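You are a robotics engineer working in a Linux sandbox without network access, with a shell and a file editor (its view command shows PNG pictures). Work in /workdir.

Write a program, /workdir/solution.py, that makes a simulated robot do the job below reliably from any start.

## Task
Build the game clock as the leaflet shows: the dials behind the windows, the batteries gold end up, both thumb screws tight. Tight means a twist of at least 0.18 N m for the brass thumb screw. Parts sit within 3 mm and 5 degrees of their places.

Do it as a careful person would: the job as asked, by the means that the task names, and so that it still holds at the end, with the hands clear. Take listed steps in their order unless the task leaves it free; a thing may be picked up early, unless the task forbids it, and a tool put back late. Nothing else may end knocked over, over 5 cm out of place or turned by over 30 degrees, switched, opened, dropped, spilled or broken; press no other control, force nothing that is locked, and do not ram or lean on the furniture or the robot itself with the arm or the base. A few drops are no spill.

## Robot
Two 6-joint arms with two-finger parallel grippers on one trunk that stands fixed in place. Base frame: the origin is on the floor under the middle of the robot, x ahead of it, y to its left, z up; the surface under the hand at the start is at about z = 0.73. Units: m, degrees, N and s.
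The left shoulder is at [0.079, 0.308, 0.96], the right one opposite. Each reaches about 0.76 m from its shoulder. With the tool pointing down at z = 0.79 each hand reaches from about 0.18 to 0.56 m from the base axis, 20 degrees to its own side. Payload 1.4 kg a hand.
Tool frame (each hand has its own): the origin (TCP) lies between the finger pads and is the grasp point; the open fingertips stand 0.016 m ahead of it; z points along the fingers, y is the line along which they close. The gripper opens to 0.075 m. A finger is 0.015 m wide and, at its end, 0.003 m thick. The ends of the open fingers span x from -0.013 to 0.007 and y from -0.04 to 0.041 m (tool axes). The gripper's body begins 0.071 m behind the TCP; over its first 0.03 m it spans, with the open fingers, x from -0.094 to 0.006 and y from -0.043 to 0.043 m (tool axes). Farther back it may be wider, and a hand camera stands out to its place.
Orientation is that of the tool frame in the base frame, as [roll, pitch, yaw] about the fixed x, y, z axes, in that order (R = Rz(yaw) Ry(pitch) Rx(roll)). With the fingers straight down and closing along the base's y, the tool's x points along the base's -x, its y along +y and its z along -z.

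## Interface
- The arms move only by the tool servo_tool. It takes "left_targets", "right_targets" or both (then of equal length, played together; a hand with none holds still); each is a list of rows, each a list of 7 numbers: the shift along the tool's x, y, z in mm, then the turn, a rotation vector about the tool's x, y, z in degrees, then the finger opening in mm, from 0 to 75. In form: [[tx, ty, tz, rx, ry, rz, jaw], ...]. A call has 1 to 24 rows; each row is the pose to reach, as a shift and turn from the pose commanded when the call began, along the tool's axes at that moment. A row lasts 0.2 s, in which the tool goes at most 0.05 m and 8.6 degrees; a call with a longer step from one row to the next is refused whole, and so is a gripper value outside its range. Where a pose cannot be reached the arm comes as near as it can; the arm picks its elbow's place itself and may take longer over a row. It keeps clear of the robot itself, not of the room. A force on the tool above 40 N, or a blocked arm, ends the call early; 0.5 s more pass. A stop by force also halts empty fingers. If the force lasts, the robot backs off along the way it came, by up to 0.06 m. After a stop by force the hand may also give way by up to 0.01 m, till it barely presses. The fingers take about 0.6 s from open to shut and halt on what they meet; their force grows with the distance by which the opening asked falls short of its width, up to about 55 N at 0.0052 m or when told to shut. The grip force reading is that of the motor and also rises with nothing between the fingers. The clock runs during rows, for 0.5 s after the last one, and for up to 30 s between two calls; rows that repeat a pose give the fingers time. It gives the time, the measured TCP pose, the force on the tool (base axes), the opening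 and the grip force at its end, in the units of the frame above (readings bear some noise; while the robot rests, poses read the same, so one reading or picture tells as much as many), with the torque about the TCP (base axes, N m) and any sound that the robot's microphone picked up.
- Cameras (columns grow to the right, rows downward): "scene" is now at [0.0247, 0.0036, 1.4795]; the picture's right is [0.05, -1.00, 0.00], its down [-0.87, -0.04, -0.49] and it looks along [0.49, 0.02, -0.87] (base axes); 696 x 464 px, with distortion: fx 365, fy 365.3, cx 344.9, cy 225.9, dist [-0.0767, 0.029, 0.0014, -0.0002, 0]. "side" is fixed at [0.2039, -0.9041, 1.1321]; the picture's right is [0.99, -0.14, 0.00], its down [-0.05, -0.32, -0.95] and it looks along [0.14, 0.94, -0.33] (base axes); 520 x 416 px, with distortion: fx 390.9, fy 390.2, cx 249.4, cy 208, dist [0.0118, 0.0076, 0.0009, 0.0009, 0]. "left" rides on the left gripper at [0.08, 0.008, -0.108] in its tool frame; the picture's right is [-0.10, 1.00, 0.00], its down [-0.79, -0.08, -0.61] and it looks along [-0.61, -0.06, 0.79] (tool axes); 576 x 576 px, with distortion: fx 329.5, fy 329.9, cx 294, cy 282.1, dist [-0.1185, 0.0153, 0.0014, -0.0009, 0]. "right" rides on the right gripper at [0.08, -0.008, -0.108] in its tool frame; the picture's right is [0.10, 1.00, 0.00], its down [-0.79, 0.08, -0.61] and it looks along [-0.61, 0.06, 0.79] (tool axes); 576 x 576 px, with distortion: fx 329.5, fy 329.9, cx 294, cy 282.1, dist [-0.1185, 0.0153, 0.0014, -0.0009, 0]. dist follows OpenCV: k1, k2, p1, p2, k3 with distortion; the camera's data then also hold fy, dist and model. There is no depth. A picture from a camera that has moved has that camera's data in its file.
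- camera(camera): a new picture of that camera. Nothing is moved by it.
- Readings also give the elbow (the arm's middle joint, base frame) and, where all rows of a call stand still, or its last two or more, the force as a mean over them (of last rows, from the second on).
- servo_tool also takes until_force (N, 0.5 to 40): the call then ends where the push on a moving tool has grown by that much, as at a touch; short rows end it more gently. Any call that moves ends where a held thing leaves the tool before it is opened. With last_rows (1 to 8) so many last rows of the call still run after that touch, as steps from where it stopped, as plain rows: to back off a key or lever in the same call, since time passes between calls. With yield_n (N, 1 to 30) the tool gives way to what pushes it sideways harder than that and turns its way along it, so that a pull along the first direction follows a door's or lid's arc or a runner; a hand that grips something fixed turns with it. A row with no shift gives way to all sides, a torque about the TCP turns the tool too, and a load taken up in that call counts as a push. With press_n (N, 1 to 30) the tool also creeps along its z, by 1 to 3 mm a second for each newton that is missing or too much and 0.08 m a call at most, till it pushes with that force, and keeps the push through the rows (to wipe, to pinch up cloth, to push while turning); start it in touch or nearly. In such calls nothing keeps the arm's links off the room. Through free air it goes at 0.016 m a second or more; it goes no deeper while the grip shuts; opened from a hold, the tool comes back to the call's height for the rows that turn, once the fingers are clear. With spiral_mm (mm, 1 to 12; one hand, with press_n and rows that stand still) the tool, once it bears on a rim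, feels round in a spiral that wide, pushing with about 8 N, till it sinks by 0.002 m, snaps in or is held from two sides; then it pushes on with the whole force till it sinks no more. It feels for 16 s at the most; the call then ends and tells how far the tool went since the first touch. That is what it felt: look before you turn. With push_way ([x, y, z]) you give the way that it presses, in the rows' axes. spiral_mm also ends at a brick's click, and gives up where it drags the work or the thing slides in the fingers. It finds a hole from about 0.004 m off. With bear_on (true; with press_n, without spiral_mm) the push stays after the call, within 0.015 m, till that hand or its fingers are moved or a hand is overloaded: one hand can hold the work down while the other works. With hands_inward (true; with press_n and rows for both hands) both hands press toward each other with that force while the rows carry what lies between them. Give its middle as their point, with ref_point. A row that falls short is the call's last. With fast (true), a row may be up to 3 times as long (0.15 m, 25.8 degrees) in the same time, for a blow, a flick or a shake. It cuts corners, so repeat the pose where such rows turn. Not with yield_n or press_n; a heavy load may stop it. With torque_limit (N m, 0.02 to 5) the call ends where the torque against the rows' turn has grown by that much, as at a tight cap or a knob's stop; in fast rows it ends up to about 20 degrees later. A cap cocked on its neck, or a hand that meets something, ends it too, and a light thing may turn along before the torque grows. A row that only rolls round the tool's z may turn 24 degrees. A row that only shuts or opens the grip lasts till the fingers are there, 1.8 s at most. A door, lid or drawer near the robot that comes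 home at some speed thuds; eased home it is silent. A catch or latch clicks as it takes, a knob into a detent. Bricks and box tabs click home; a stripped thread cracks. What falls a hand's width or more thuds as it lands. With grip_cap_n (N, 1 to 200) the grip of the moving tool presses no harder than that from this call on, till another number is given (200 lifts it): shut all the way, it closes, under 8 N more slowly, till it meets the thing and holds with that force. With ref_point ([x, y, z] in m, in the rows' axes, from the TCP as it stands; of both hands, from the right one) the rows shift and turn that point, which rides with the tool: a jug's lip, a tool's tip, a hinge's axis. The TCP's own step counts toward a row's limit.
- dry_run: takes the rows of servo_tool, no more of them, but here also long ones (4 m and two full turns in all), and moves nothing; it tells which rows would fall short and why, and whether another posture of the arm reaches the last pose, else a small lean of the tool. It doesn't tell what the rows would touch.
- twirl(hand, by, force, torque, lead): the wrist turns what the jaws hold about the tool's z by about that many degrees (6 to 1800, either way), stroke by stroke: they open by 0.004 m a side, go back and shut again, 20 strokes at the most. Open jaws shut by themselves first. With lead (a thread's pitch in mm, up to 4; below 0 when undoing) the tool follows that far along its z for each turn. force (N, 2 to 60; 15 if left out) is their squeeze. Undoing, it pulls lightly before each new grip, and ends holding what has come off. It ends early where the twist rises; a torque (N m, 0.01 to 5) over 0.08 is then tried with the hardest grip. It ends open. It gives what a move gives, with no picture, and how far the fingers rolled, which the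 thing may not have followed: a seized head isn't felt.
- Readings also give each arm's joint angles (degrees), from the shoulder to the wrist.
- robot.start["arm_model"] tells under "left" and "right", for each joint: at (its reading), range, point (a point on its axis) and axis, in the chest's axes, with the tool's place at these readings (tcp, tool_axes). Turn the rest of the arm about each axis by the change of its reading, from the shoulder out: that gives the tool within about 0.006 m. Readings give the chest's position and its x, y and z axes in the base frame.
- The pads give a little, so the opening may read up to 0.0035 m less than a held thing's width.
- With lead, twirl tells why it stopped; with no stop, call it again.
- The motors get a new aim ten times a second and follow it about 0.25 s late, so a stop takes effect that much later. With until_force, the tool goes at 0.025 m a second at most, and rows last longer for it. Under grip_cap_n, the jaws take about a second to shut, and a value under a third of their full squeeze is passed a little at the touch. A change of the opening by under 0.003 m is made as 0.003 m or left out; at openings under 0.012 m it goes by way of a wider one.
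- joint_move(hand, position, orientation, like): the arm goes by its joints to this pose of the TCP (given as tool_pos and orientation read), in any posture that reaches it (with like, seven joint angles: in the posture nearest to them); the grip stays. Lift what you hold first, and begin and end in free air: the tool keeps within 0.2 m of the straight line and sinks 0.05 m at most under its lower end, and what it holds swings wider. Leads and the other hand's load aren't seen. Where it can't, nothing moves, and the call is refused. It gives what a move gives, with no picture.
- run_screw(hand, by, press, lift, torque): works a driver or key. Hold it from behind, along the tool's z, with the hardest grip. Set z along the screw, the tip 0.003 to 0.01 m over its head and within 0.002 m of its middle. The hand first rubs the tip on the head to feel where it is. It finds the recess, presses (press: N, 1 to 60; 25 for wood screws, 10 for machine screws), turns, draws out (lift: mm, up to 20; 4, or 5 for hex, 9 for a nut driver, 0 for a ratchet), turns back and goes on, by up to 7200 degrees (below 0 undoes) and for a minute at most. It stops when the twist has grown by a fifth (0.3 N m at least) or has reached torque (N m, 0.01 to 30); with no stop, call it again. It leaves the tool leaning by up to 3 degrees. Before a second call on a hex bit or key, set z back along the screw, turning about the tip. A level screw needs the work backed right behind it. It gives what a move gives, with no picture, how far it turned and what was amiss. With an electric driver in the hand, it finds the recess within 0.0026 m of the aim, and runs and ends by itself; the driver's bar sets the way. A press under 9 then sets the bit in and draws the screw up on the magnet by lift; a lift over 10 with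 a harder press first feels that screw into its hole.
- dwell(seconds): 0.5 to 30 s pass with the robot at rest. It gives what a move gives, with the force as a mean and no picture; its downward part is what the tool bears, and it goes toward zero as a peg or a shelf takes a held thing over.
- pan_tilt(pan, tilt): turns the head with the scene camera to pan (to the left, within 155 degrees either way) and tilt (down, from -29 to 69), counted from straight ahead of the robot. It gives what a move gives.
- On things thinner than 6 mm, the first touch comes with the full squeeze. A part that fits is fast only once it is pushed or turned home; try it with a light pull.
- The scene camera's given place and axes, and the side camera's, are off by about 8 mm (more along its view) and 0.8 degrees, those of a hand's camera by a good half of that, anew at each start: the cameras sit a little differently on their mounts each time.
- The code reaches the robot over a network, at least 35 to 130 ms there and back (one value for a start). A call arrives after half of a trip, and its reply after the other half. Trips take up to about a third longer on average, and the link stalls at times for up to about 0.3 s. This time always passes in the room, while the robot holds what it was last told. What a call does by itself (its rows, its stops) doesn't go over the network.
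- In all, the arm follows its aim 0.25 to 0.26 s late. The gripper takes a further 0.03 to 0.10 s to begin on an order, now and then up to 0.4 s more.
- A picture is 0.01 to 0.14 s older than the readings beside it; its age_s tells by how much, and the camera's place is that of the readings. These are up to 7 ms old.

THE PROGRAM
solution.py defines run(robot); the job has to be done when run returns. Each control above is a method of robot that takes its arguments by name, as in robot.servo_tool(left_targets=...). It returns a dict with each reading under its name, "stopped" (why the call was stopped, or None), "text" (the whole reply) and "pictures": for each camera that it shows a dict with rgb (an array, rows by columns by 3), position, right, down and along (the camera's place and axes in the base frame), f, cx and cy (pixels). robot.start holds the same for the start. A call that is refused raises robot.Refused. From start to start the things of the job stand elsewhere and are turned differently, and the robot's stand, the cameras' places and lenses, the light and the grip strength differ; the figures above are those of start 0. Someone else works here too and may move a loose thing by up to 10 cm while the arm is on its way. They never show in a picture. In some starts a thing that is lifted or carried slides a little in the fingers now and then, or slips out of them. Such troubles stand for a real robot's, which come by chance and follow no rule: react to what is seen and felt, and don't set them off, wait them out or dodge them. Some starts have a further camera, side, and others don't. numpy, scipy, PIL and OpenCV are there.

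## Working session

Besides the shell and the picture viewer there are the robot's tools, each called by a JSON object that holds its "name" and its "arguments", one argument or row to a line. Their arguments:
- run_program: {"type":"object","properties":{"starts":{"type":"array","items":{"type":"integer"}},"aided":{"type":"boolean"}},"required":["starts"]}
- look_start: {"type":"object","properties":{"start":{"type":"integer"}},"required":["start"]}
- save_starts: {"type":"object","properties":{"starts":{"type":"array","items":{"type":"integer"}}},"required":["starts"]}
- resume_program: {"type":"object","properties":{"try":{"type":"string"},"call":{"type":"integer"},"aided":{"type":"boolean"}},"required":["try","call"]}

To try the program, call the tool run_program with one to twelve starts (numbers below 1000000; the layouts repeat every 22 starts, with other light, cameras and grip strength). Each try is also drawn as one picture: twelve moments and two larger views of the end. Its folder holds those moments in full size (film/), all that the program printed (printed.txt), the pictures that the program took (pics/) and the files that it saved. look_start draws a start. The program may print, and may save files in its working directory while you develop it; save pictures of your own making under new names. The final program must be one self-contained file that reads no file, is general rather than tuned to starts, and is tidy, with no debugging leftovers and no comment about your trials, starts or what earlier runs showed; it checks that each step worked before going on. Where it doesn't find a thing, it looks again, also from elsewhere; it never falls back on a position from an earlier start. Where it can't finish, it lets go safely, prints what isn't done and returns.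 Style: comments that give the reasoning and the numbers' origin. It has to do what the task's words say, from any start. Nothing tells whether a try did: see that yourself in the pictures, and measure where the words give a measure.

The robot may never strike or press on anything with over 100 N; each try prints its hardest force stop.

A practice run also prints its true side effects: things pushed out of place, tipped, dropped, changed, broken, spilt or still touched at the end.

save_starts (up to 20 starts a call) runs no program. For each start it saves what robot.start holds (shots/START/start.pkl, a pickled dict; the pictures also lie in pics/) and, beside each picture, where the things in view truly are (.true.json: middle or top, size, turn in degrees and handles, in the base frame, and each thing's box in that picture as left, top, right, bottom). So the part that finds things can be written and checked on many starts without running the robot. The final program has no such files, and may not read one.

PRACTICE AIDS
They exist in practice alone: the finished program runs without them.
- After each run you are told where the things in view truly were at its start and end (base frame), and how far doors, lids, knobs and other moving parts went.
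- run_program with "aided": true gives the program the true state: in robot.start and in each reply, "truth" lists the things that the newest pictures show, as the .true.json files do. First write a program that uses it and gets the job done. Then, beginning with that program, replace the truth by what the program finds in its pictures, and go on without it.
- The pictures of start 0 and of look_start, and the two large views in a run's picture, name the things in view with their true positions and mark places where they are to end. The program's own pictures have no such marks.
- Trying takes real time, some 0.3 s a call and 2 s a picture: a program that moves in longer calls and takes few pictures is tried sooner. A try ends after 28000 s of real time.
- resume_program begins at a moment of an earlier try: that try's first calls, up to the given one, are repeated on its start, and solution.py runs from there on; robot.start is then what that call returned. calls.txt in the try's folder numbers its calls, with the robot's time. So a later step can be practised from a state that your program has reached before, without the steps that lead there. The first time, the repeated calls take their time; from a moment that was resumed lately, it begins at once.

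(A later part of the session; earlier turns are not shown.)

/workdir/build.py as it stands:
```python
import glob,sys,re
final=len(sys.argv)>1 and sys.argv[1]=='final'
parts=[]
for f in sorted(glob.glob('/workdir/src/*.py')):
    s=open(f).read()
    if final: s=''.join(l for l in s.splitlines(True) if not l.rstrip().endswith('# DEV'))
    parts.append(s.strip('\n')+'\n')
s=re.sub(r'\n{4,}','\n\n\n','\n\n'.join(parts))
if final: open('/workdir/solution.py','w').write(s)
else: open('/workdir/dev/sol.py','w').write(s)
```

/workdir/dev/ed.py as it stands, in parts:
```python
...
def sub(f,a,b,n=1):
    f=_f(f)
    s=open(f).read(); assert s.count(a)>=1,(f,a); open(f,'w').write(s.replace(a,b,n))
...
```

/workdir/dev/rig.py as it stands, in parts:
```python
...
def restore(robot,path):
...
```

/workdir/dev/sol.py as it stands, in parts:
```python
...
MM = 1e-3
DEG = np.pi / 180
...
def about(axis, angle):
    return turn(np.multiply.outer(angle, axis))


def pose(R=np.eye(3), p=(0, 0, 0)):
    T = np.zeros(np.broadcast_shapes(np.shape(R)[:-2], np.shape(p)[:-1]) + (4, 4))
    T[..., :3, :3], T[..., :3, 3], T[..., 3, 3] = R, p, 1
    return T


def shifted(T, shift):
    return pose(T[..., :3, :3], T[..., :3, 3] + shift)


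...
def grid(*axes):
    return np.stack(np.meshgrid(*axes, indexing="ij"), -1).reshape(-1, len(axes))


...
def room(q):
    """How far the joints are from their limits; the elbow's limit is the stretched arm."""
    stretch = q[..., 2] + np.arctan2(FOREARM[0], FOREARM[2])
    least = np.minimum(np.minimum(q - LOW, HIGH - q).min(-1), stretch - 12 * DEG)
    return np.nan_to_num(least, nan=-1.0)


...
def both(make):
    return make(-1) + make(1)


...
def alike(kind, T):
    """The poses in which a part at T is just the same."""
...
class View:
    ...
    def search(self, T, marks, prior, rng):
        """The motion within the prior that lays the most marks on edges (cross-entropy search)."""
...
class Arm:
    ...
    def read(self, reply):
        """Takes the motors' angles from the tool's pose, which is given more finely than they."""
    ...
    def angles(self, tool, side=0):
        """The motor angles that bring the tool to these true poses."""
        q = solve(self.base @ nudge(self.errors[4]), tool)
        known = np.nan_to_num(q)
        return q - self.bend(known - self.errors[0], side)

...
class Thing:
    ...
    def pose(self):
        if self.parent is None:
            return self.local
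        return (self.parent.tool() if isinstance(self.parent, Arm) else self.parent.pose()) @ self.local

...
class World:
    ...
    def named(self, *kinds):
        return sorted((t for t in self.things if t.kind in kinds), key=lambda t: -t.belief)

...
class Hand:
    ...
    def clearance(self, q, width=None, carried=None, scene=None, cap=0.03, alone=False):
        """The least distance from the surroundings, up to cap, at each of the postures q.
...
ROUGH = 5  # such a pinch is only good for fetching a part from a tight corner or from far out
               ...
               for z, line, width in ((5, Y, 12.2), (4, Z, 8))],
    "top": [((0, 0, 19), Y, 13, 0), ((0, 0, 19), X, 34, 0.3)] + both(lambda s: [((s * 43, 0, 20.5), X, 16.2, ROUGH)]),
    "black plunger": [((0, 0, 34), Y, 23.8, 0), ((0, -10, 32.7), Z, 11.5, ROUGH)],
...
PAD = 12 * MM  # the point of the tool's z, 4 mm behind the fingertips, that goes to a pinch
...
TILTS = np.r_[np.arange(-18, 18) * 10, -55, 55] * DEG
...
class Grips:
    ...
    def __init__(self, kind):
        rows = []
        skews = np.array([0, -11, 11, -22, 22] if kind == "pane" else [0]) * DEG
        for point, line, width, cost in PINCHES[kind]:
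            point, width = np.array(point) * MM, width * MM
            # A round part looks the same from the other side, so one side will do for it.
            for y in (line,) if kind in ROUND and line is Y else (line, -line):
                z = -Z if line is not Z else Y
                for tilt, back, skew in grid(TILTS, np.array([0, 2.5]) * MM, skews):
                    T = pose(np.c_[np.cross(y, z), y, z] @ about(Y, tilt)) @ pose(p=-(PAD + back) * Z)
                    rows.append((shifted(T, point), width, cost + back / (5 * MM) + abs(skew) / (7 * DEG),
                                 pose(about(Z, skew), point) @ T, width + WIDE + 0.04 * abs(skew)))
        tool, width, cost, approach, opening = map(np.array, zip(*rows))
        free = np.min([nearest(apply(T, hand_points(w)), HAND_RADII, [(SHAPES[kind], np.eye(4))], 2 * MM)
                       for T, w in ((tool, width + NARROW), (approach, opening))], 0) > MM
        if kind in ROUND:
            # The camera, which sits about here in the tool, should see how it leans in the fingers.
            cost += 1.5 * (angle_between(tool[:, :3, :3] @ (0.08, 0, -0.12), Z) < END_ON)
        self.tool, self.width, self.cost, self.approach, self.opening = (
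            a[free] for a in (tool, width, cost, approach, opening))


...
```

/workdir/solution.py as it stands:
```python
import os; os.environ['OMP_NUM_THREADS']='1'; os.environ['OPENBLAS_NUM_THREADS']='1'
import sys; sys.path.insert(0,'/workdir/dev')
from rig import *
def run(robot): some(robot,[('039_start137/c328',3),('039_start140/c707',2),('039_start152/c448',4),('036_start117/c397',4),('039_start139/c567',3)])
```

```bash
cd /workdir/dev; cat ed.py; cat why.py; cat > t1.py <<'E'
import sys
from rig import *
b=restore(None,'/workdir/runs/039_start137/c328.pkl')
top=b.world.named('top')[0]
T=top.pose(); print(T)
h=b.hands[1]
for z,back in ((20.5,2.5),(21.5,0),(23,-2.5)):
  for tilt in (50,55,58,60):
    for s in (-1,1):
      for P in alike('top',T):
        for y in (X,-X):
          zz=-Z
          G=pose(np.c_[np.cross(y,zz),y,zz]@about(Y,-tilt*DEG))@pose(p=-(PAD+back*MM)*Z)
          for G in (G,pose(np.c_[np.cross(y,zz),y,zz]@about(Y,tilt*DEG))@pose(p=-(PAD+back*MM)*Z)):
            tool=P@shifted(G,np.array([s*43,0,z])*MM)
            q=h.arm.angles(tool)
            if room(q)>-0.5 and P is not None:
                print(z,back,tilt,s,np.round(tool[:3,3],3),'room %.1f'%(room(q)/DEG),np.round(q/DEG),'clear %.1f'%(h.clearance(q[None],0.032,scene=[],alone=True)[0]/MM))
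        break
E
python t1.py
```

```text
import glob
def _f(f): return glob.glob('/workdir/src/'+f+'*')[0] if '/' not in f else f
def sub(f,a,b,n=1):
    f=_f(f)
    s=open(f).read(); assert s.count(a)>=1,(f,a); open(f,'w').write(s.replace(a,b,n))
def between(f,a,b,new):
    """replaces from a up to (not including) b; b=None: to the end"""
    f=_f(f)
    s=open(f).read(); i=s.index(a); j=s.index(b,i+1) if b else len(s); open(f,'w').write(s[:i]+new+s[j:])
"""why.py run[:call] kind : why a thing has no grip"""
from mock import *
def why(b,t,gone=()):
    p=b.planner;g=p.grips[t.kind];poses=alike(t.kind,t.pose());tools=poses[:,None]@g.approach
    ok=workable(tools);T=tools[ok];W=np.broadcast_to(g.opening,ok.shape)[ok];st=p.strain(T)
    print(t.kind,np.round(t.middle()*1000),'axis',np.round(t.pose()[:3,2],2),'workable',ok.sum(),'reach',np.isfinite(st).sum(0))
    for h,hand in enumerate(b.hands):
        s=np.isfinite(st[:,h])
        if not s.any(): continue
        q=hand.arm.angles(T[s]);base=hand.clearance(q,W[s],scene=[],cap=.012,alone=True)
        pts,rad=hand.spheres(hand.arm,q,W[s])
        D={o.kind+'%d'%i:nearest(pts,rad,[(o.shape,o.pose())],.012) for i,o in enumerate(b.world.things) if o is not t and o.kind not in gone}
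        tot=np.min([base]+list(D.values()),0)
        for i in np.argsort(-tot)[:4]:
            print('  ',hand.arm.name,'tilt %.0f close.z %.2f base %.1f'%(angle_between(T[s][i,:3,2],-Z)/DEG,T[s][i,2,1],base[i]*1000),{k:round(v[i]*1000,1) for k,v in D.items() if v[i]<.005})
if __name__=='__main__':
    r,*n=sys.argv[1].split(':');b=restore(cp(r,*map(int,n)))
    for t in b.world.things:
        if t.kind==sys.argv[2]: why(b,t,sys.argv[3:])
        elif t.kind in('holder',): print(t.kind,np.round(t.middle()*1000),np.round(t.pose()[:3,0],2))
[[-0.02 -1.   -0.    0.73]
 [ 1.   -0.02 -0.   -0.15]
 [ 0.   -0.    1.    0.73]
 [ 0.    0.    0.    1.  ]]
20.5 2.5 50 -1 [ 0.72 -0.19  0.76] room 4.6 [ 11.  83. -60. -70.  -9.  -5.] clear 17.5
20.5 2.5 55 -1 [ 0.72 -0.19  0.76] room 21.2 [ 12.  77. -43. -86. -10.  -4.] clear 4.7
20.5 2.5 58 -1 [ 0.72 -0.19  0.76] room 27.4 [ 12.  75. -37. -93. -10.  -4.] clear -3.8
20.5 2.5 58 1 [ 0.72 -0.1   0.76] room 7.7 [ 20.  85. -57. -82. -17.  -9.] clear -3.7
20.5 2.5 60 -1 [ 0.72 -0.19  0.76] room 30.7 [ 12.  75. -33. -98. -11.  -4.] clear -9.4
20.5 2.5 60 1 [ 0.72 -0.1   0.76] room 13.7 [ 20.  82. -51. -88. -18.  -8.] clear -9.4
21.5 0 50 -1 [ 0.72 -0.19  0.76] room 1.2 [ 11.  85. -63. -69.  -9.  -5.] clear 16.9
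21.5 0 55 -1 [ 0.72 -0.19  0.76] room 19.6 [ 12.  78. -45. -85. -10.  -4.] clear 4.3
21.5 0 58 -1 [ 0.72 -0.19  0.76] room 26.0 [ 12.  76. -38. -93. -10.  -4.] clear -4.1
21.5 0 58 1 [ 0.72 -0.1   0.76] room 4.7 [ 20.  86. -59. -80. -17.  -9.] clear -4.1
21.5 0 60 -1 [ 0.72 -0.19  0.76] room 29.4 [ 12.  75. -35. -97. -11.  -4.] clear -9.7
21.5 0 60 1 [ 0.72 -0.1   0.76] room 11.5 [ 20.  84. -53. -87. -18.  -8.] clear -9.6
23 -2.5 50 -1 [ 0.72 -0.19  0.76] room -3.5 [ 11.  87. -68. -66.  -9.  -5.] clear -1000.0
23 -2.5 55 -1 [ 0.72 -0.19  0.76] room 17.9 [ 12.  79. -46. -84. -10.  -4.] clear 4.3
23 -2.5 58 -1 [ 0.72 -0.19  0.76] room 24.5 [ 12.  77. -40. -92. -10.  -4.] clear -3.9
23 -2.5 58 1 [ 0.72 -0.1   0.76] room 1.2 [ 20.  88. -63. -79. -17.  -8.] clear -3.9
23 -2.5 60 -1 [ 0.72 -0.19  0.76] room 28.0 [ 12.  76. -36. -96. -11.  -4.] clear -9.4
23 -2.5 60 1 [ 0.72 -0.1   0.76] room 9.1 [ 20.  85. -55. -85. -18.  -8.] clear -9.4
```

```bash
cd /workdir/dev; python - <<'E'
from ed import *
sub('70','''    "top": [((0, 0, 19), Y, 13, 0), ((0, 0, 19), X, 34, 0.3)] + both(lambda s: [((s * 43, 0, 20.5), X, 16.2, ROUGH)]),''',
'''    "top": [((0, 0, 19), Y, 13, 0), ((0, 0, 19), X, 34, 0.3)] + both(lambda s: [((s * 43, 0, 23), X, 16.2, ROUGH)]),''')
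sub('70','''            # A round part looks the same from the other side, so one side will do for it.
''','''            # The fingers may stay a little short; but a bush is so low that they would squeeze it out.
            backs = np.array([-2.5] if (kind, cost) == ("top", ROUGH) else [0, 2.5]) * MM
            # A round part looks the same from the other side, so one side will do for it.
''')
sub('70','grid(TILTS, np.array([0, 2.5]) * MM, skews)','grid(TILTS, backs, skews)')
E
cd ..; python build.py; cut -c1-170 runs/043_start152/log.txt | awk '!/peck/ || ++n%6==0' | head -70
```

```text
/workdir/runs/039_start152/c448.pkl 802.5 802.5
== the white plunger (part 9) | call 448 look 119 t 802 cpu 10
white plunger right cost 7.0 None tilt 0/16 skew 0 t 691.9
  look 0 True False [-67.0, -4.1, -0.1, -0.0, -0.0, 2.7]
Trouble: the white plunger lies otherwise than it seemed.
== the white plunger (part 9) | call 456 look 120 t 830 cpu 12
white plunger right cost 7.5 None tilt 50/50 skew 0 t 830.4
  look 0 True False [-16.1, 1.6, 19.2, 1.4, -0.0, 1.2] [ 0. -0. -0.]
  look 1 True False [-20.8, 1.2, 24.7, 1.5, -0.0, 1.3] [ 0. -0. -0.]
  look 2 False False [-24.0, 1.6, 28.5, 1.5, -0.0, 1.3] [ 0. -0. -0.]
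  miss [-0.9, 0.7, 0.8, -0.3, -0.3, 0.1]
  width 22.1 of 23.8, 57 N
  hold False False case False [0.0, 0.0, 0.0, 0.0, 0.0, 0.0]
  anchor [-0.9, -3.4, 1.9, 0.4, -0.3, -0.4]
  hold False False case False [0.0, 0.0, 0.0, 0.0, 0.0, 0.0]
  down [-0.8, -0.7, 0.4, 0.3, -0.2, -0.3]
  put True [-0.0, -1.4, 1.8, 0.4, -0.0, -0.0]
== the white plunger (part 9) | call 477 look 126 t 865 cpu 15
white plunger left cost 2.0 18 tilt 30/60 skew 0 t 821.0
  look 0 True False [-1.0, 0.3, -0.5, 1.1, 0.0, -2.0]
  anchor [-2.2, 1.4, 2.2, -0.2, -0.1, -0.2]
  look 1 True False [-1.0, 0.0, -0.6, 0.7, 0.0, -1.1]
  look 2 True False [-1.0, -0.3, -0.5, 0.6, 0.0, -1.0]
  miss [1.3, -2.0, -0.7, 0.6, 0.1, 0.2]
  miss [-0.3, -0.7, 0.3, 0.2, 0.2, 0.3]
  width 22.1 of 23.8, 57 N
  hold True False case False [-0.1, -1.0, 1.6, -0.8, 5.1, 0.0]
  hold False True case True [-0.0, -0.0, -0.0, -0.0, -0.0, 0.0]
  hold False True case True [-0.0, -0.0, -0.0, -0.0, -0.0, -0.0]
  hold False True case True [-0.0, 0.0, 0.0, -0.0, 0.0, -0.0]
  peck 5 mouth 18.7 drop 0.0 [3.6, -0.9, 18.4, -1.5, -1.6, 0.0]
  hold False True case True [-0.0, 0.0, 0.0, 0.0, 0.0, -0.0]
  hold False True case True [-0.0, 0.0, 0.0, -0.0, 0.0, -0.0]
  peck 11 mouth 18.7 drop 0.0 [-0.5, 2.0, 18.6, -1.5, -1.1, 0.0]
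  hold False True case True [-0.0, 0.0, 0.0, 0.0, 0.0, -0.0]
  peck 17 mouth 18.7 drop 0.0 [-1.5, -0.2, 18.4, -1.3, -1.3, 0.0]
  hold False True case True [-0.0, 0.0, 0.0, 0.0, 0.0, -0.0]
  hold False True case True [-0.0, 0.0, 0.0, 0.0, 0.0, -0.0]
  peck 23 mouth 18.7 drop 0.0 [-1.3, -1.4, 17.4, -1.3, -0.6, 0.0]
  hold False True case True [-0.0, 0.0, 0.0, 0.0, 0.0, -0.0]
  hold False True case True [-0.0, 0.0, 0.0, 0.0, -0.0, -0.0]
  peck 29 mouth 18.7 drop 0.0 [2.9, -0.4, 18.4, -2.0, -1.2, 0.0]
  hold False True case True [0.0, 0.0, 0.0, 0.0, -0.0, -0.0]
  hold False True case True [-0.0, -0.0, 0.0, -0.0, -0.0, -0.0]
  peck 35 mouth 18.7 drop 0.0 [-1.9, 1.5, 18.3, -1.8, -1.2, 0.0]
  hold False True case True [-0.0, 0.0, 0.0, 0.0, 0.0, -0.0]
Trouble: the white plunger does not go in.
== the white plunger (part 9) | call 559 look 144 t 1013 cpu 20
white plunger left cost 3.1 21 tilt 23/70 skew 0 t 1004.0
  hold False True case True [-0.0, 0.0, 0.0, 0.0, 0.0, -0.0]
  hold False True case True [-0.0, 0.0, 0.0, 0.0, -0.0, -0.0]
  peck 1 mouth 18.7 drop 0.0 [1.0, -4.5, 16.5, -1.9, -0.6, 0.0]
  hold False True case True [0.0, -0.0, -0.0, -0.0, 0.0, 0.0]
  hold False True case True [-0.0, 0.0, 0.0, 0.0, 0.0, -0.0]
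  hold False True case True [-0.0, 0.0, 0.0, -0.0, 0.0, -0.0]
  peck 7 mouth 18.7 drop 0.0 [-1.0, -1.1, 18.4, -1.8, -0.3, 0.0]
  hold False True case True [-0.0, 0.0, 0.0, -0.0, -0.0, -0.0]
  peck 13 mouth 18.7 drop 0.0 [1.1, -1.1, 17.8, -2.0, -0.3, 0.0]
  hold False True case True [-0.0, 0.0, -0.0, 0.0, 0.0, -0.0]
  hold False False case True [0.0, -0.0, 0.0, -0.0, -0.0, -0.0]
  peck 19 mouth 18.7 drop 0.0 [3.2, -5.0, 12.3, -3.3, -1.1, 0.0]
  hold False True case True [-0.0, 0.0, 0.0, 0.0, 0.0, -0.0]
  hold False True case True [-0.0, 0.0, 0.0, 0.0, 0.0, -0.0]
  peck 25 mouth 18.7 drop 0.0 [0.9, -0.3, 9.1, -2.0, -0.7, 0.0]
  hold False True case True [0.0, -0.0, 0.0, -0.0, -0.0, -0.0]
  peck 31 mouth 18.7 drop 0.0 [0.1, 0.1, 8.6, -1.9, -1.0, 0.0]
  hold False True case True [-0.0, 0.0, 0.0, 0.0, 0.0, -0.0]
  hold False True case True [-0.0, 0.0, 0.0, -0.0, -0.0, -0.0]
  peck 37 mouth 18.7 drop 0.0 [1.1, -1.5, 8.1, -2.1, -0.5, 0.0]
Trouble: the white plunger does not go in.
```

```bash
cd /workdir/dev; python vw.py 043_start152 10 11 13 q 2>&1 | tail -5
```

```text
39 looks
look 10
look 11
look 13
```

View /workdir/v/a.png

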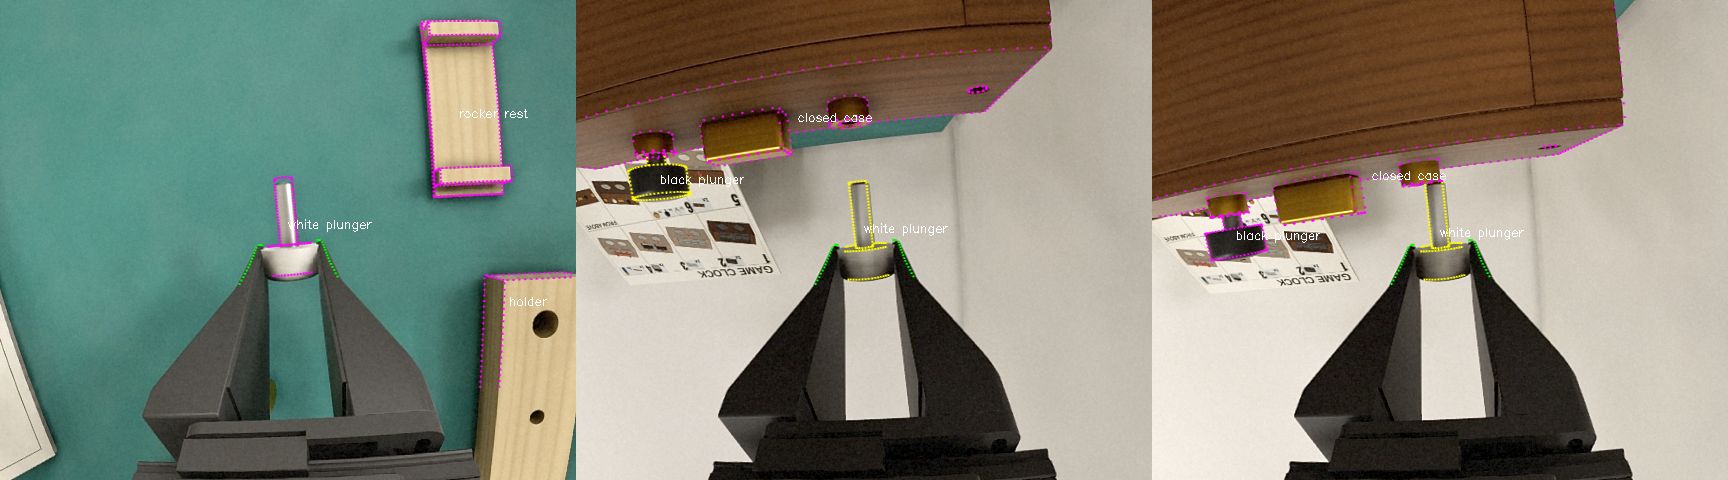

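```bash
cd /workdir/dev; grep -n "END_ON" ../src/*.py | head; cat > st1.py <<'E'
import glob,re,sys,collections
R=collections.defaultdict(list)
for f in sorted(glob.glob('/workdir/runs/03[3-9]_*/log.txt')+glob.glob('/workdir/runs/04[4-9]_*/log.txt')+glob.glob('/workdir/runs/05*/log.txt')):
    if len(sys.argv)>1 and f.split('/')[3]<sys.argv[1]: continue
    for blk in open(f).read().split('== ')[1:]:
        m=re.search(r'^(.+?) (left|right) cost (\S+) (\S+) tilt (\d+)/(\d+)',blk,re.M)
        if not m or m[4]=='None' or 'peck' not in blk: continue
        n=blk.count('  peck');bad='Trouble' in blk
        k=m[1].split()[-1]
        R[k,min(int(m[6])//15*15,60)].append((n,bad,f.split('/')[3]))
for k in sorted(R):
    v=R[k];print(k,len(v),'pecks med %d max %d'%(sorted(x[0] for x in v)[len(v)//2],max(x[0] for x in v)),'bad',[(x[2][:3]+x[2][9:],x[0]) for x in v if x[1]])
E
python st1.py
```

```text
../src/30_shapes.py:12:END_ON = 25 * DEG
../src/30_shapes.py:82:        if not self.round.all() or abs(way) < np.cos(END_ON):
../src/70_grips.py:52:            cost += 1.5 * (angle_between(tool[:, :3, :3] @ (0.08, 0, -0.12), Z) < END_ON)
('battery', 0) 42 pecks med 2 max 11 bad []
('battery', 15) 20 pecks med 2 max 7 bad []
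('battery', 30) 20 pecks med 2 max 12 bad []
('battery', 45) 1 pecks med 3 max 3 bad []
('battery', 60) 1 pecks med 2 max 2 bad []
('movement', 0) 53 pecks med 5 max 7 bad [('0333', 5)]
('movement', 15) 11 pecks med 4 max 7 bad []
('movement', 30) 27 pecks med 5 max 40 bad [('036115', 40), ('036115', 40)]
('pane', 0) 20 pecks med 6 max 40 bad [('036114', 40)]
('pane', 15) 11 pecks med 8 max 40 bad [('036114', 40), ('036114', 40)]
('pane', 30) 11 pecks med 5 max 10 bad []
('pane', 45) 6 pecks med 8 max 18 bad []
('pane', 60) 2 pecks med 40 max 40 bad [('0339', 40)]
('plunger', 0) 48 pecks med 2 max 19 bad []
('plunger', 15) 12 pecks med 3 max 17 bad []
('plunger', 30) 12 pecks med 7 max 11 bad []
('plunger', 45) 4 pecks med 4 max 4 bad []
('plunger', 60) 1 pecks med 2 max 2 bad []
('rocker', 0) 36 pecks med 2 max 4 bad []
('rocker', 15) 2 pecks med 4 max 4 bad []
('rocker', 30) 5 pecks med 2 max 4 bad []
('screw', 15) 15 pecks med 1 max 40 bad [('03312', 40), ('03312', 1)]
('screw', 30) 39 pecks med 2 max 40 bad [('03312', 40), ('03312', 40), ('03312', 40), ('03312', 40), ('03312', 40), ('03321', 21)]
('screw', 45) 14 pecks med 2 max 40 bad [('0353', 40), ('0353', 40), ('0358', 40)]
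('screw', 60) 13 pecks med 1 max 3 bad [('039142', 2)]
('top', 0) 24 pecks med 1 max 4 bad []
('top', 15) 1 pecks med 1 max 1 bad []
('top', 30) 15 pecks med 2 max 4 bad []
```

```bash
cd /workdir/dev; python vw.py 043_start152 11 13 2>&1 | tail -20; cat ../src/50_world.py
```

```text
39 looks
look 11
     closed case old sc 0.73 sup 0.73 ag 0.90 sp 0.03 sh 0.58 st 0.0/0.0 [ 1.15 -0.39  1.09 -0.13 -0.13  0.01]
     black plunger old sc 0.60 sup 0.60 ag 0.85 sp 0.05 sh 0.73 st 0.0/0.0 [ 0.41 -0.42  0.86 -0.55  0.31  0.04]
     closed case old sc 0.75 sup 0.75 ag 0.90 sp 0.03 sh 0.58 st 0.0/0.0 [ 1.15 -0.38  1.09 -0.13 -0.13  0.01]
     closed case old sc 0.69 sup 0.69 ag 0.89 sp 0.03 sh 0.58 st 0.0/0.0 [ 1.08 -0.01  1.17 -0.17 -0.02 -0.52]
     black plunger old sc 0.60 sup 0.60 ag 0.87 sp 0.05 sh 0.72 st 0.0/0.0 [-0.19  0.06  0.06 -0.45  0.36 -0.03]
look 13
     closed case old sc 0.75 sup 0.75 ag 0.88 sp 0.00 sh 0.41 st 0.0/0.0 [-1.28 -0.06  0.33 -0.03  0.17 -0.18]
     black plunger old sc 0.64 sup 0.64 ag 0.89 sp 0.06 sh 0.68 st 0.0/0.0 [-0.57  0.35 -0.06  0.06 -0.04 -0.07]
     closed case old sc 0.76 sup 0.76 ag 0.88 sp 0.00 sh 0.42 st 0.0/0.0 [-1.29 -0.06  0.33 -0.03  0.17 -0.18]
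     closed case old sc 0.76 sup 0.76 ag 0.88 sp 0.00 sh 0.41 st 0.0/0.0 [-1.27  0.1   0.32 -0.03  0.18 -0.56]
     black plunger old sc 0.65 sup 0.65 ag 0.90 sp 0.06 sh 0.67 st 0.0/0.0 [ 0.01 -0.2  -0.39 -0.05 -0.04  0.01]
# ---------------------------------------------------------------------------------- world

class Thing:
    """A part or a holder. Its pose counts from its parent: the base, an arm's tool or a thing."""

    def __init__(self, kind, slot, local):
        self.kind, self.shape, self.slots = kind, SHAPES[kind], slice(slot, slot + 6)
        self.local, self.parent = local, None
        self.belief = 0  # grows with each sighting, falls when it is missed in plain view
        self.facing = 0  # evidence that it is not turned end for end
        self.seen = -1  # the number of the last picture that showed it
        self.hidden = False  # the last picture could not tell
        self.play = None  # how it may have slid in the fingers or stuck above its seat (covariance)
        self.failures = []  # poses of the tool in which it could not be gripped
        self.speed, self.track = np.zeros(3), None  # if it rolls; and when and where it showed

    def pose(self):
        if self.parent is None:
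            return self.local
        return (self.parent.tool() if isinstance(self.parent, Arm) else self.parent.pose()) @ self.local

    def ahead(self, seconds):
        return shifted(self.pose(), self.speed * seconds)

    def time_it(self, time):
        """Finds its speed from two sightings. A round part on its side may wander on for minutes."""
        T = self.pose()
        if self.parent or self.kind not in ROUND or abs(T[2, 2]) > 0.15:
            self.speed, self.track = np.zeros(3), None
        elif self.track is None or time > self.track[0] + 30 or T[:3, 2] @ self.track[1][:3, 2] < 0.9:
            self.track = time, T
        elif time > self.track[0] + 4:
            way = (self.middle() - apply(self.track[1], self.shape.middle)) * (1, 1, 0)
            self.speed, self.track = way / (time - self.track[0]) * (norm(way) > 5 * MM), (time, T)

    def place(self, parent, T):
        self.parent, self.local, self.play = parent, np.eye(4), None
        self.speed = self.speed * (parent is None)
        self.local = inv(self.pose()) @ T

    def root(self):
        """The arm that carries it, by itself or on something else; None if it stands."""
        return self.parent.root() if isinstance(self.parent, Thing) else self.parent

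    def middle(self):
        return apply(self.pose(), self.shape.middle)


class Fit:
    """A shape fitted to a picture, with its pose in the camera; see View.align and View.check."""

    def __init__(self, *results):
        self.motion, self.matrix, self.vector, self.support, self.marks = results[:5]
        self.agree, self.spill, self.share = results[5:]
        self.pose, self.score, self.end_on = None, None, False


# Scores of fits run up to 1: one that needs no second thought, one that will do for a new
# thing, and one that will do for a thing where it was expected.
SURE, FRESH, GOOD = 0.8, 0.72, 0.62
UNIQUE = ("case", "closed case", "top", "pane holder")
MOVED = 0.13  # someone may move a thing by 10 cm; a first guess at it is good to 3 cm


class World:
    """All that is known: a Kalman filter over the arms' errors and the things' poses."""
    ROOM = 40  # things, with some to spare for false ones

    def __init__(self, start):
        self.arms = [Arm("left", 0, start), Arm("right", 36, start)]
        self.things, self.pictures, self.time = [], 0, start["time_s"]
        self.case = None  # the one that is built on, once that is settled
        self.sought = set(SHAPES) - {"closed case"}  # the kinds that may lie on the table
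        self.astray = set()  # the kinds that are missed, and may have fallen anywhere
        self.excused = []  # things that were just missed in a picture, but then found in their place
        self.P = block_diag(*[arm.prior()[1] for arm in self.arms], np.zeros((6 * self.ROOM,) * 2))
        self.ground, self.rng = Ground(self.arms), np.random.default_rng(0)

    # -- the filter

    def sway(self, owner, camera=False):
        """The motion of a tool, a camera or a thing, in base axes, for each error."""
        M = np.zeros((6, len(self.P)))
        if isinstance(owner, Arm):
            M[:, owner.slots] = owner.sway(camera)
        elif owner is not None:
            M = self.sway(owner.parent)
            M[:, owner.slots] += adjoint(owner.pose())
        return M

    def update(self, H, matrix, vector, noise=0):
        """Takes in information (matrix, vector) on the motion H @ errors, plus some noise."""
        PH = self.P @ H.T
        gain = PH @ np.linalg.inv(np.eye(len(H)) + matrix @ (H @ PH + noise))
        change = gain @ vector
        self.P -= gain @ matrix @ PH.T
        self.P = (self.P + self.P.T) / 2
        for arm in self.arms:
            arm.errors += change[arm.slots].reshape(6, 6)
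        for thing in self.things:
            thing.local = thing.local @ nudge(change[thing.slots])

    def moved(self, arm, travel):
        """Forgets an arm's drift after so much joint travel; it holds for about 30 degrees."""
        keep = np.exp(-travel / (30 * DEG))
        drift = np.arange(18, 24) + arm.slots.start
        arm.errors[3] *= keep
        self.P[drift] *= keep
        self.P[:, drift] *= keep
        self.P[drift, drift] += (1 - keep ** 2) * Arm.DOUBT[18:24] ** 2

    def tick(self, time):
        """Lets things roll on, for half a minute after they last showed."""
        for thing in self.children(None):
            if thing.speed.any() and self.time < thing.track[0] + 30:
                thing.local = thing.ahead(time - self.time)
                self.unsettle(thing, spread((1, 1, 0), (0, 0, 1)) * (time - self.time))
        self.time = time

    def doubt(self, thing, covariance, frame=None):
        """A covariance of motions in this frame, or about a thing's middle, in the thing's axes."""
        A = adjoint(inv(thing.pose()) @ (pose(p=thing.middle()) if frame is None else frame))
        return A @ covariance @ A.T

    def unsettle(self, thing, covariance, frame=None):
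        self.P[thing.slots, thing.slots] += self.doubt(thing, covariance, frame)

    def attach(self, thing, parent):
        """Gives a thing a new parent where it is, and carries the errors over."""
        T = thing.pose()
        H = adjoint(inv(T)) @ (self.sway(thing) - self.sway(parent))
        self.P[thing.slots] = H @ self.P
        self.P[:, thing.slots] = self.P @ H.T
        thing.place(parent, T)

    def reset(self, thing, T, covariance, parent=None, frame=None):
        """Starts a thing's estimate anew at pose T."""
        thing.place(parent, T)
        self.P[thing.slots] = self.P[:, thing.slots] = 0
        self.unsettle(thing, covariance, frame)

    def add(self, kind, T, covariance, parent=None):
        used = {thing.slots.start for thing in self.things}
        thing = Thing(kind, min(set(range(72, len(self.P), 6)) - used), T)
        self.things.append(thing)
        self.reset(thing, T, covariance, parent)
        return thing

    def forget(self, thing):
        for child in self.children(thing):
            self.forget(child)
        self.things.remove(thing)

    def children(self, parent):
        return [thing for thing in self.things if thing.parent is parent]

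    def named(self, *kinds):
        return sorted((t for t in self.things if t.kind in kinds), key=lambda t: -t.belief)

    def obstacles(self, *without):
        """(shape, pose) of everything that is not in a hand."""
        return [(t.shape, t.pose()) for t in self.things if t.root() not in without + tuple(self.arms)
                and t not in without and t.parent not in without]

    # -- pictures

    def scene(self, arm, *without):
        """What can hide something from an arm's camera, in that camera's axes."""
        back = inv(arm.camera())
        return [(t.shape, back @ t.pose()) for t in self.things
                if t.kind != "pane" and t not in without and (t.parent or t) not in without]

    def other_arm(self, arm):
        """The pixels that the other arm covers in this arm's picture."""
        other = next(a for a in self.arms if a is not arm)
        frames = other.frames()
        centres, radii = arm_spheres(frames)
        seen = apply(inv(arm.camera()), np.vstack([apply(frames[-1], hand_points(other.width)), centres]))
        mask, pixels = np.zeros(arm.lens.size[::-1], np.uint8), arm.lens.project(seen)
        sizes = (np.r_[HAND_RADII, radii] + 3 * MM) * arm.lens.f[0] / np.maximum(seen[:, 2], 0.02)
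        for pixel, size in zip(pixels[seen[:, 2] > 0.02], sizes[seen[:, 2] > 0.02]):
            cv2.circle(mask, pixel.round().astype(int).tolist(), int(size) + 1, 1, -1)
        return mask > 0

    def gauge(self, arm, view):
        """Finds the camera's place on its mount from the fingertips, when table is behind them."""
        T = inv(arm.eye())
        if sum(abs(width - arm.width) < 0.02 for width in arm.gauged) >= 2 or self.children(arm):
            return
        pixels = arm.lens.project(apply(T, arm.finger_marks(T)[0]))
        behind = lookup(view.colours, pixels[:, None] + grid((-20, 0, 20), (-25, -10)))
        if np.mean(behind == COLOURS.index("table")) < 0.65 or \
                np.mean(np.isin(behind, (COLOURS.index("table"), COLOURS.index("dark")))) < 0.97:
            return
        H = adjoint(inv(arm.tool())) @ (self.sway(arm) - self.sway(arm, True))
        found = view.align(arm.finger_marks, T, H @ self.P @ H.T + spread(0.05, 0.02), self.rng)
        if found and found[3] > 0.8:
            # Blur makes the thin tips look thicker, so their distance is not taken from this.
            along = np.r_[0.03 * unit(FINGER[0, 0] * Z - arm.eye()[:3, 3]), 0, 0, 0]
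            self.update(H, *found[1:3], np.outer(along, along))
            arm.gauged.append(arm.width)

    def trial(self, arm, view, shape, T, prior, others, certain=False, riders=()):
        """Fits a shape near pose T (base frame) to a picture. None if the picture can't tell.

        Unless it is certain what the thing is, more of its colour beside it speaks against it.
        If it is certain, a close view of a corner is as good as a far view of most of it.
        riders: the things that sit in it, which hide some of it wherever it is.
        """
        def beside(at):
            return others + [(t.shape, at @ t.local) for t in riders if t.kind != "pane"]

        T = inv(arm.camera()) @ T
        found = view.align(lambda at: view.marks(shape, at, beside(at)), T, prior, self.rng)
        if found is None:
            return None
        fit = Fit(*found, *view.check(shape, T @ nudge(found[0]), beside(T @ nudge(found[0]))))
        fit.pose = T @ nudge(fit.motion)
        if (rim := shape.end_rim(inv(fit.pose)[:3, 3])) is not None:
            # A rim by itself tells in which direction it lies (to 0.7 px), and no more.
            way = rim - inv(fit.pose)[:3, 3]
            H = adjoint(inv(pose(swing(Z, way), rim)))[:2] * arm.lens.f[0] / (0.7 * norm(way))
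            fit.matrix, fit.vector, fit.end_on = H.T @ H, H.T @ H @ fit.motion, True
        fit.share = max(fit.share, min(fit.marks / 200, 0.7) * (certain and shape.radius > 0.1))
        fit.score = fit.support - 2 * max(fit.spill - 0.02, 0) * (not certain) - max(0.55 - fit.agree, 0)
        fit.score -= max(fit.motion @ np.linalg.solve(prior, fit.motion) - 20, 0) / 40
        here, there = self.stems(arm, view, shape, arm.camera() @ fit.pose)
        fit.dev = here, there  # DEV
        fit.score += 0.15 * here - 0.4 * max(there - here, 0)
        return fit

    def stems(self, arm, view, shape, T):
        """How plainly a lying part's stem shows where it should, and on the head's other side."""
        if not level_stem(shape, T):
            return 0, 0
        return [view.stem(shape, inv(arm.camera()) @ way) for way in (T, end_for_end(shape, T))]

    def relation(self, arm, thing):
        """The motion of a thing against an arm's camera, in its own axes, for each error."""
        return adjoint(inv(thing.pose())) @ (self.sway(thing) - self.sway(arm, True))

    def sight(self, arm, view, thing, extra=0):
        H = self.relation(arm, thing)
        certain = thing.parent is not None or thing is self.case or thing.belief > 2
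        fit = self.trial(arm, view, thing.shape, thing.pose(), H @ self.P @ H.T + spread(0.05, 0.02) + extra,
                         self.scene(arm, thing), certain, self.children(thing))
        self.note(arm, view, thing.kind, fit, "old")  # DEV
        return fit

    def second_sight(self, arm, view, thing):
        """Seeks a thing that fits badly farther off, as far as its play goes."""
        fit = self.sight(arm, view, thing)
        if fit and fit.score <= SURE and thing.play is not None:
            wider = self.sight(arm, view, thing, thing.play)
            if not (wider and wider.share > 0.3 and wider.score > max(fit.score + 0.1, GOOD)):
                wider = thing.parent is arm and fit.score < GOOD and self.swung(arm, view, thing, fit.score + 0.2)
            if wider:
                self.P[thing.slots, thing.slots] += thing.play
                return wider
        return fit

    def swung(self, arm, view, thing, least):
        """Finds a thing that has swung round between the pads, if it fits at least so well.

        Brass mirrors the wood and never fits well there, so it is the stem that has to show.
        """
        local, stemmed = thing.local, thing.shape in STEMMED
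        best = max(least, 0.5 if stemmed else FRESH), None, local
        for angle in np.array([18, -18, 36, -36, 54, -54, 72, -72]) * DEG:
            thing.local = pose(about(Y, angle), PAD * Z) @ pose(p=-PAD * Z) @ local
            fit = self.sight(arm, view, thing, thing.play)
            if fit and fit.share > 0.5 and fit.score > best[0] and not fit.end_on and (
                    not stemmed or view.stem(thing.shape, fit.pose) > 0.3):
< truncated lines 287-288 >
... best[2]
        return best[1]

    def accept(self, arm, thing, fit):
        """Takes in a fit's edges, unless they contradict what has been learnt since it began."""
        H, now = self.relation(arm, thing), gap(thing.pose(), arm.camera() @ fit.pose)
        vector = fit.vector + fit.matrix @ (now - fit.motion)
        prior = H @ self.P @ H.T + spread(0.05, 0.02)
        motion = np.linalg.solve(fit.matrix + np.linalg.inv(prior), vector)
        if motion @ np.linalg.solve(prior, motion) + (motion - now) @ fit.matrix @ (motion - now) > 40:
            return False
        # All edges of a thing may be off alike, by half a pixel; that tells on a small, far one.
        way, radius = thing.middle() - arm.camera()[:3, 3], thing.shape.radius
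        bias = 0.5 * norm(way) / arm.lens.f[0] * np.r_[1, 1, norm(way) / radius, [1 / radius] * 3]
        noise = self.doubt(thing, np.diag(bias ** 2), pose(swing(Z, way), thing.middle()))
        self.update(H, fit.matrix, vector, noise * (thing.parent is None))
        thing.seen, thing.belief = self.pictures, min(thing.belief + 1, 4)
        return True

    def turn_over(self, arm, view, case):
        """The case fits its outline either way round; its windows and wells tell which is right."""
        others = self.scene(arm, case)
        for sign, turned in ((1, np.eye(4)), (-1, HALF_TURN)):
            T = inv(arm.camera()) @ case.pose() @ turned
            points, across, step, plain = view.marks(case.shape, T, others)
            x, y, z = points.T / MM
            # The windows' rims, and the wells and the edge of the block that they are in.
            own = (y < -36.5) | (np.abs(z - 74) < 0.5) & (y > 5) & (y < 28) & (np.abs(x) > 12)
            if own.any():
                pixels, normals, _ = view.slopes(T, points[own], across[own])
                strength = view.crossings(pixels, normals, step[own], plain[own], 1.5)[1].max(1)
                case.facing += sign * np.sum(strength - 0.25) / 20
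        if case.facing < 0:
            case.facing *= -1
            self.flip(case)

    def slacks(self, kind, T, view, blob):
        """The doubts about a new thing's pose, each with its handicap. It lies flat on the
        table, or else it leans or stands on another thing that it touches."""
        tilt = 2 if kind == "screw" else 0.3 if kind in ROUND else 0.1
        yield 0, spread((30, 30, 0.15 + tilt / 5), (tilt, tilt, 10))
        points = apply(T, SHAPES[kind].body)
        beside = lookup(view.labels, blob[::len(blob) // 300 + 1, None] + grid((-4, 4), (-4, 4)))
        if kind in PINCHES and kind != "case" and (np.mean(beside == COLOURS.index("pine")) > 0.03 or any(
                t.shape.distance(apply(inv(t.pose()), points)).min() < 3 * MM
                for t in self.children(None) if t.kind != kind and t.shape.radius > 0.04)):
            yield 0.12, spread((30, 30, 6), (12, 12, 10))

    def unexplained(self, arm, view, margin=3):
        """A picture's labels without the things that are known to be there."""
        labels = view.labels.copy()
        for thing in self.things:
            if thing.kind != "pane" and (thing.seen == self.pictures or thing.root() or thing.hidden):
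                labels[view.outline(thing.shape, inv(arm.camera()) @ thing.pose(), margin)] = UNSEEN
        return labels

    def blobs(self, arm, labels, colour, level=0.03):
        """The pixels of each patch of a colour that has a part's size at this level above the table."""
        mask = cv2.morphologyEx((labels == COLOURS.index(colour)).astype(np.uint8), cv2.MORPH_OPEN, np.ones((2, 2)))
        count, blobs, boxes, _ = cv2.connectedComponentsWithStats(mask)
        for i in 1 + np.argsort(-boxes[1:count, 4])[:10]:
            left, top, width, height, area = boxes[i]
            window = np.s_[max(top - 6, 0):top + height + 6, max(left - 6, 0):left + width + 6]
            inside = (blobs[window] == i).astype(np.uint8)
            rim = labels[window][cv2.dilate(inside, np.ones((11, 11))) > cv2.dilate(inside, np.ones((5, 5)))]
            # Pictures of the parts on the leaflet have white all round; a tab has its movement.
            ground = np.isin(rim, [COLOURS.index(c) for c in ("table", "dark")[:1 + (colour == "red")]])
            blob = np.argwhere(inside)[:, ::-1] + (window[1].start, window[0].start)
            way = arm.camera()[:3, :3] @ arm.lens.rays(blob.mean(0))[0]
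            depth = (TABLE + level - arm.camera()[2, 3]) / min(way[2], -1e-3)
            size = area * (depth / arm.lens.f[0] / MM) ** 2
            if area >= 14 and ground.mean() > 0.12 and depth * norm(way) < 0.75 and \
                    SIZES[colour][0] < size < SIZES[colour][1]:
                yield blob

    def discover(self, arm, view, colour, doubtful):
        """Tries the kinds that this colour stands for on each blob that nothing explains.

        doubtful: the fits of known things that were only fair; a new guess has to beat them.
        """
        kinds = [kind for kind in SIGNS[colour] if kind in self.sought]
        labels = self.unexplained(arm, view)
        for blob in self.blobs(arm, labels, colour) if kinds else ():
            if np.mean(lookup(labels, blob) == UNSEEN) > 0.5:
                continue
            # The usual way of lying comes first, unless another fits clearly better.
            guesses = sorted(((score * (0.85 if n else 1), T, kind, n)
                              for kind in kinds for n, rest in enumerate(RESTING[kind])
                              for score, T in view.guess(kind, rest, colour, blob, labels, arm.camera(), self.rng)),
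                             key=lambda guess: -guess[0])
            best = None
            for score, T, kind, lie in guesses[:4]:
                if score < max(0.3 * len(blob), 0.7 * guesses[0][0]):
                    break
                shape = SHAPES[kind]
                if np.diff(self.stems(arm, view, shape, T)) > 0.5:
                    T = end_for_end(shape, T)
                rivals = [t for t in self.children(None) if t.seen < self.pictures and t.kind in SIGNS[colour]
                          and norm(t.middle() - apply(T, shape.middle)) <
                          (MOVED * (t.kind == kind) if t is self.case else 0.025 + 0.3 * shape.radius)]
                riders = self.children(self.case) if self.case in rivals else []
                if riders and T[:3, 0] @ self.case.pose()[:3, 0] < 0:
                    T = T @ HALF_TURN
                for handicap, slack in self.slacks(kind, T, view, blob):
                    fit = self.trial(arm, view, shape, T, self.pinned(arm, shape, T, slack),
                                     self.scene(arm, *rivals), riders=riders)
                    self.note(arm, view, kind, fit, f"new{lie} {handicap}")  # DEV
                    if fit and fit.share > (0.75 if colour == "pine" else 0.4) and \
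                            not self.collides(shape, arm.camera() @ fit.pose):
                        fit.score -= handicap + 0.08 * (lie > 0) + 0.3 * max(0.9 - fit.share, 0)
                        fit.score -= 0.2 * (fit.end_on and bool(rivals))
                        if best is None or fit.score > best[0].score:
                            best = fit, kind, T, slack, rivals
            if best and best[0].score > max([FRESH] + [doubtful[t].score + 0.05 for t in best[4] if t in doubtful]):
                thing = self.admit(arm, *best)
                labels[view.outline(thing.shape, inv(arm.camera()) @ thing.pose(), 3)] = UNSEEN

    def discover_stray(self, arm, view, kind, doubtful):
        """Seeks a fallen part in any pose, on or against anything: wherever its colours show
        in the picture, but not in a drawing of all that is known.

        A part that may not be in its seat is left out of the drawing; then the better fit wins.
        """
        shape, camera = SHAPES[kind], arm.camera()
        unsure = next((t for t in doubtful if t.kind == kind and t.parent is self.case and t.belief <= 2
                       and t.seen < self.pictures and not t.hidden), None)
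        scene = self.scene(arm, unsure)
        ticks = [np.arange(1, n, 3) for n in arm.lens.size[::-1]]
        rays = arm.lens.rays(grid(*ticks)[:, ::-1])
        depth, drawn, _ = cast(scene, rays)
        depth = np.minimum(depth, (camera[2, 3] - TABLE) / np.maximum(-rays @ camera[2, :3], 1e-3))
        depth, drawn = (a.reshape(len(ticks[0]), -1).repeat(3, 0).repeat(3, 1) for a in (depth, drawn))
        own = np.flatnonzero(AGREE[np.unique(shape.tint)].max(0) > 0.5)
        labels = np.where((drawn > 0) & ~np.isin(view.labels, [*own, UNSEEN]), np.uint8(0), view.labels)
        for label in own:
            expected = (AGREE[drawn, label] > 0.5) | ~AGREE.any(1)[drawn]
            labels[(labels == label) & (cv2.dilate(expected.astype(np.uint8), np.ones((9, 9))) > 0)] = UNSEEN
        colour, slack = next(c for c in SIGNS if kind in SIGNS[c]), spread(4, 12)
        for blob in list(self.blobs(arm, labels, colour, 0.07))[:3]:
            fits = []
            poses = camera @ view.tumble(kind, colour, blob, labels, depth, self.rng)
            for T in poses[self.ground.at(self.ground.inside, apply(poses, shape.middle)) >= 0]:
                fit = self.trial(arm, view, shape, T, self.pinned(arm, shape, T, slack), scene)
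                self.note(arm, view, kind, fit, "stray")  # DEV
                rivals = [unsure] if unsure and norm(unsure.middle() - apply(T, shape.middle)) < 0.03 else []
                if fit and fit.share > 0.6 and not fit.end_on and not self.collides(shape, camera @ fit.pose) and \
                        fit.score > max([FRESH] + [doubtful[t].score + 0.1 for t in rivals]):
                    fits.append((fit, kind, T, slack, rivals))
            if fits:
                self.admit(arm, *max(fits, key=lambda found: found[0].score))
                return

    def pinned(self, arm, shape, T, slack):
        """The doubt about a guess, in its own axes: its blob fixes it across the line of sight."""
        middle, slots = apply(T, shape.middle), np.s_[arm.slots, arm.slots]
        A, H = adjoint(inv(T) @ pose(p=middle)), adjoint(inv(T)) @ arm.sway(True)
        sideways = adjoint(inv(pose(swing(Z, middle - arm.camera()[:3, 3]), middle)) @ T)[:2]
        sideways /= 2 * MM + 0.04 * shape.radius
        return np.linalg.inv(np.linalg.inv(A @ slack @ A.T + H @ self.P[slots] @ H.T) + sideways.T @ sideways)

    def collides(self, shape, T):
        inner = apply(T, shape.skin - shape.normal * 3 * MM)
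        return any(np.mean(t.shape.distance(apply(inv(t.pose()), inner)) < 0) > 0.15
                   for t in self.things if t.seen == self.pictures)

    def admit(self, arm, fit, kind, T, slack, rivals):
        """Takes in a new sighting. If that kind is missed near by, it is the same thing, moved."""
        gone = [t for t in self.children(None) if t.seen < self.pictures and t.kind == kind and
                (kind in UNIQUE or not t.hidden) and norm(t.middle() - apply(T, SHAPES[kind].middle)) < MOVED]
        thing = next((t for t in rivals + gone if t.kind == kind), None)
        if thing is None:
            if len(self.things) > self.ROOM - 3:
                self.forget(min(self.children(None), key=lambda t: t.belief))
            thing = self.add(kind, T, slack)
            if kind == "pane holder" and "pane" in self.sought:
                # The pane stands 15 mm deep in the slot, which leaves it a little play.
                self.add("pane", shifted(T, 5 * MM * Z), spread((0.6, 0.6, 0.1), (0.8, 0.8, 0.2)), thing)
        else:
            backward = T[:3, 0] @ thing.pose()[:3, 0] < 0
            self.reset(thing, T, slack)
        self.accept(arm, thing, fit)
        if thing in rivals + gone and backward and kind in UNIQUE:
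            self.flip(thing)
        for rival in rivals:
            if rival is not thing:
                self.forget(rival)
        return thing

    def flip(self, thing):
        """Turns a thing's estimate end for end."""
        A = adjoint(HALF_TURN)
        thing.local = thing.local @ HALF_TURN
        self.P[thing.slots] = A @ self.P[thing.slots]
        self.P[:, thing.slots] = self.P[:, thing.slots] @ A.T

    def digest(self, arm, picture):
        """Takes in a picture of an arm's camera, made where the arm now stands."""
        self.pictures += 1
        view = View(picture, arm.lens)
        self.gauge(arm, view)
        view.hide(arm.mask(arm.width, 3 if arm.gauged else 18) | self.other_arm(arm))
        if self.case and not self.case.root():
            # The work on the case pushes it about.
            self.case.play = self.doubt(self.case, spread((6, 6, 0), (0, 0, 3)))
        # What shows whole and plainly fixes the camera first; the rest is then sought closely.
        doubtful = {}
        for first in (True, False):
            for thing in sorted(self.things, key=lambda t: (t.kind == "pane", -t.shape.radius)):
                if thing.seen < self.pictures and (first or thing in doubtful):
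                    fit = self.sight(arm, view, thing) if first else self.second_sight(arm, view, thing)
                    thing.hidden = fit is None or fit.share < 0.5
                    if fit:
                        # The case is not left in doubt, as the parts in it are sought from it.
                        plain = fit.share > (0.75 if first else 0.15) and fit.score > SURE
                        plain |= not first and thing is self.case and fit.share > 0.4 and fit.score > GOOD
                        if not (plain and self.accept(arm, thing, fit)):
                            doubtful[thing] = fit
        for colour in SIGNS:
            self.discover(arm, view, colour, doubtful)
        for kind in sorted(self.astray):
            self.discover_stray(arm, view, kind, doubtful)
        for thing, fit in doubtful.items():
            if thing in self.things and thing.seen < self.pictures:
                if fit.share > 0.4 and fit.score > GOOD:
                    self.accept(arm, thing, fit)
                elif fit.share > 0.6 and fit.agree < 0.2 and fit.support < 0.65 and thing not in self.excused and (
                        not isinstance(thing.parent, Thing) or thing.parent.seen == self.pictures):
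                    thing.belief = max(thing.belief - 2, 0)
        for thing in self.named("case"):
            if thing.seen == self.pictures and not self.children(thing):
                self.turn_over(arm, view, thing)
        for thing in self.children(None):
            if thing.belief <= 0 and thing is not self.case:
                self.forget(thing)
            elif thing.seen == self.pictures:
                thing.time_it(self.time)
        self.ground.record(self.unexplained(arm, view, 5), arm.lens, arm.camera(),
                           [t for t in self.children(None) if t.seen == self.pictures])
        return view

    def note(self, *a):  # DEV
        pass  # DEV
```

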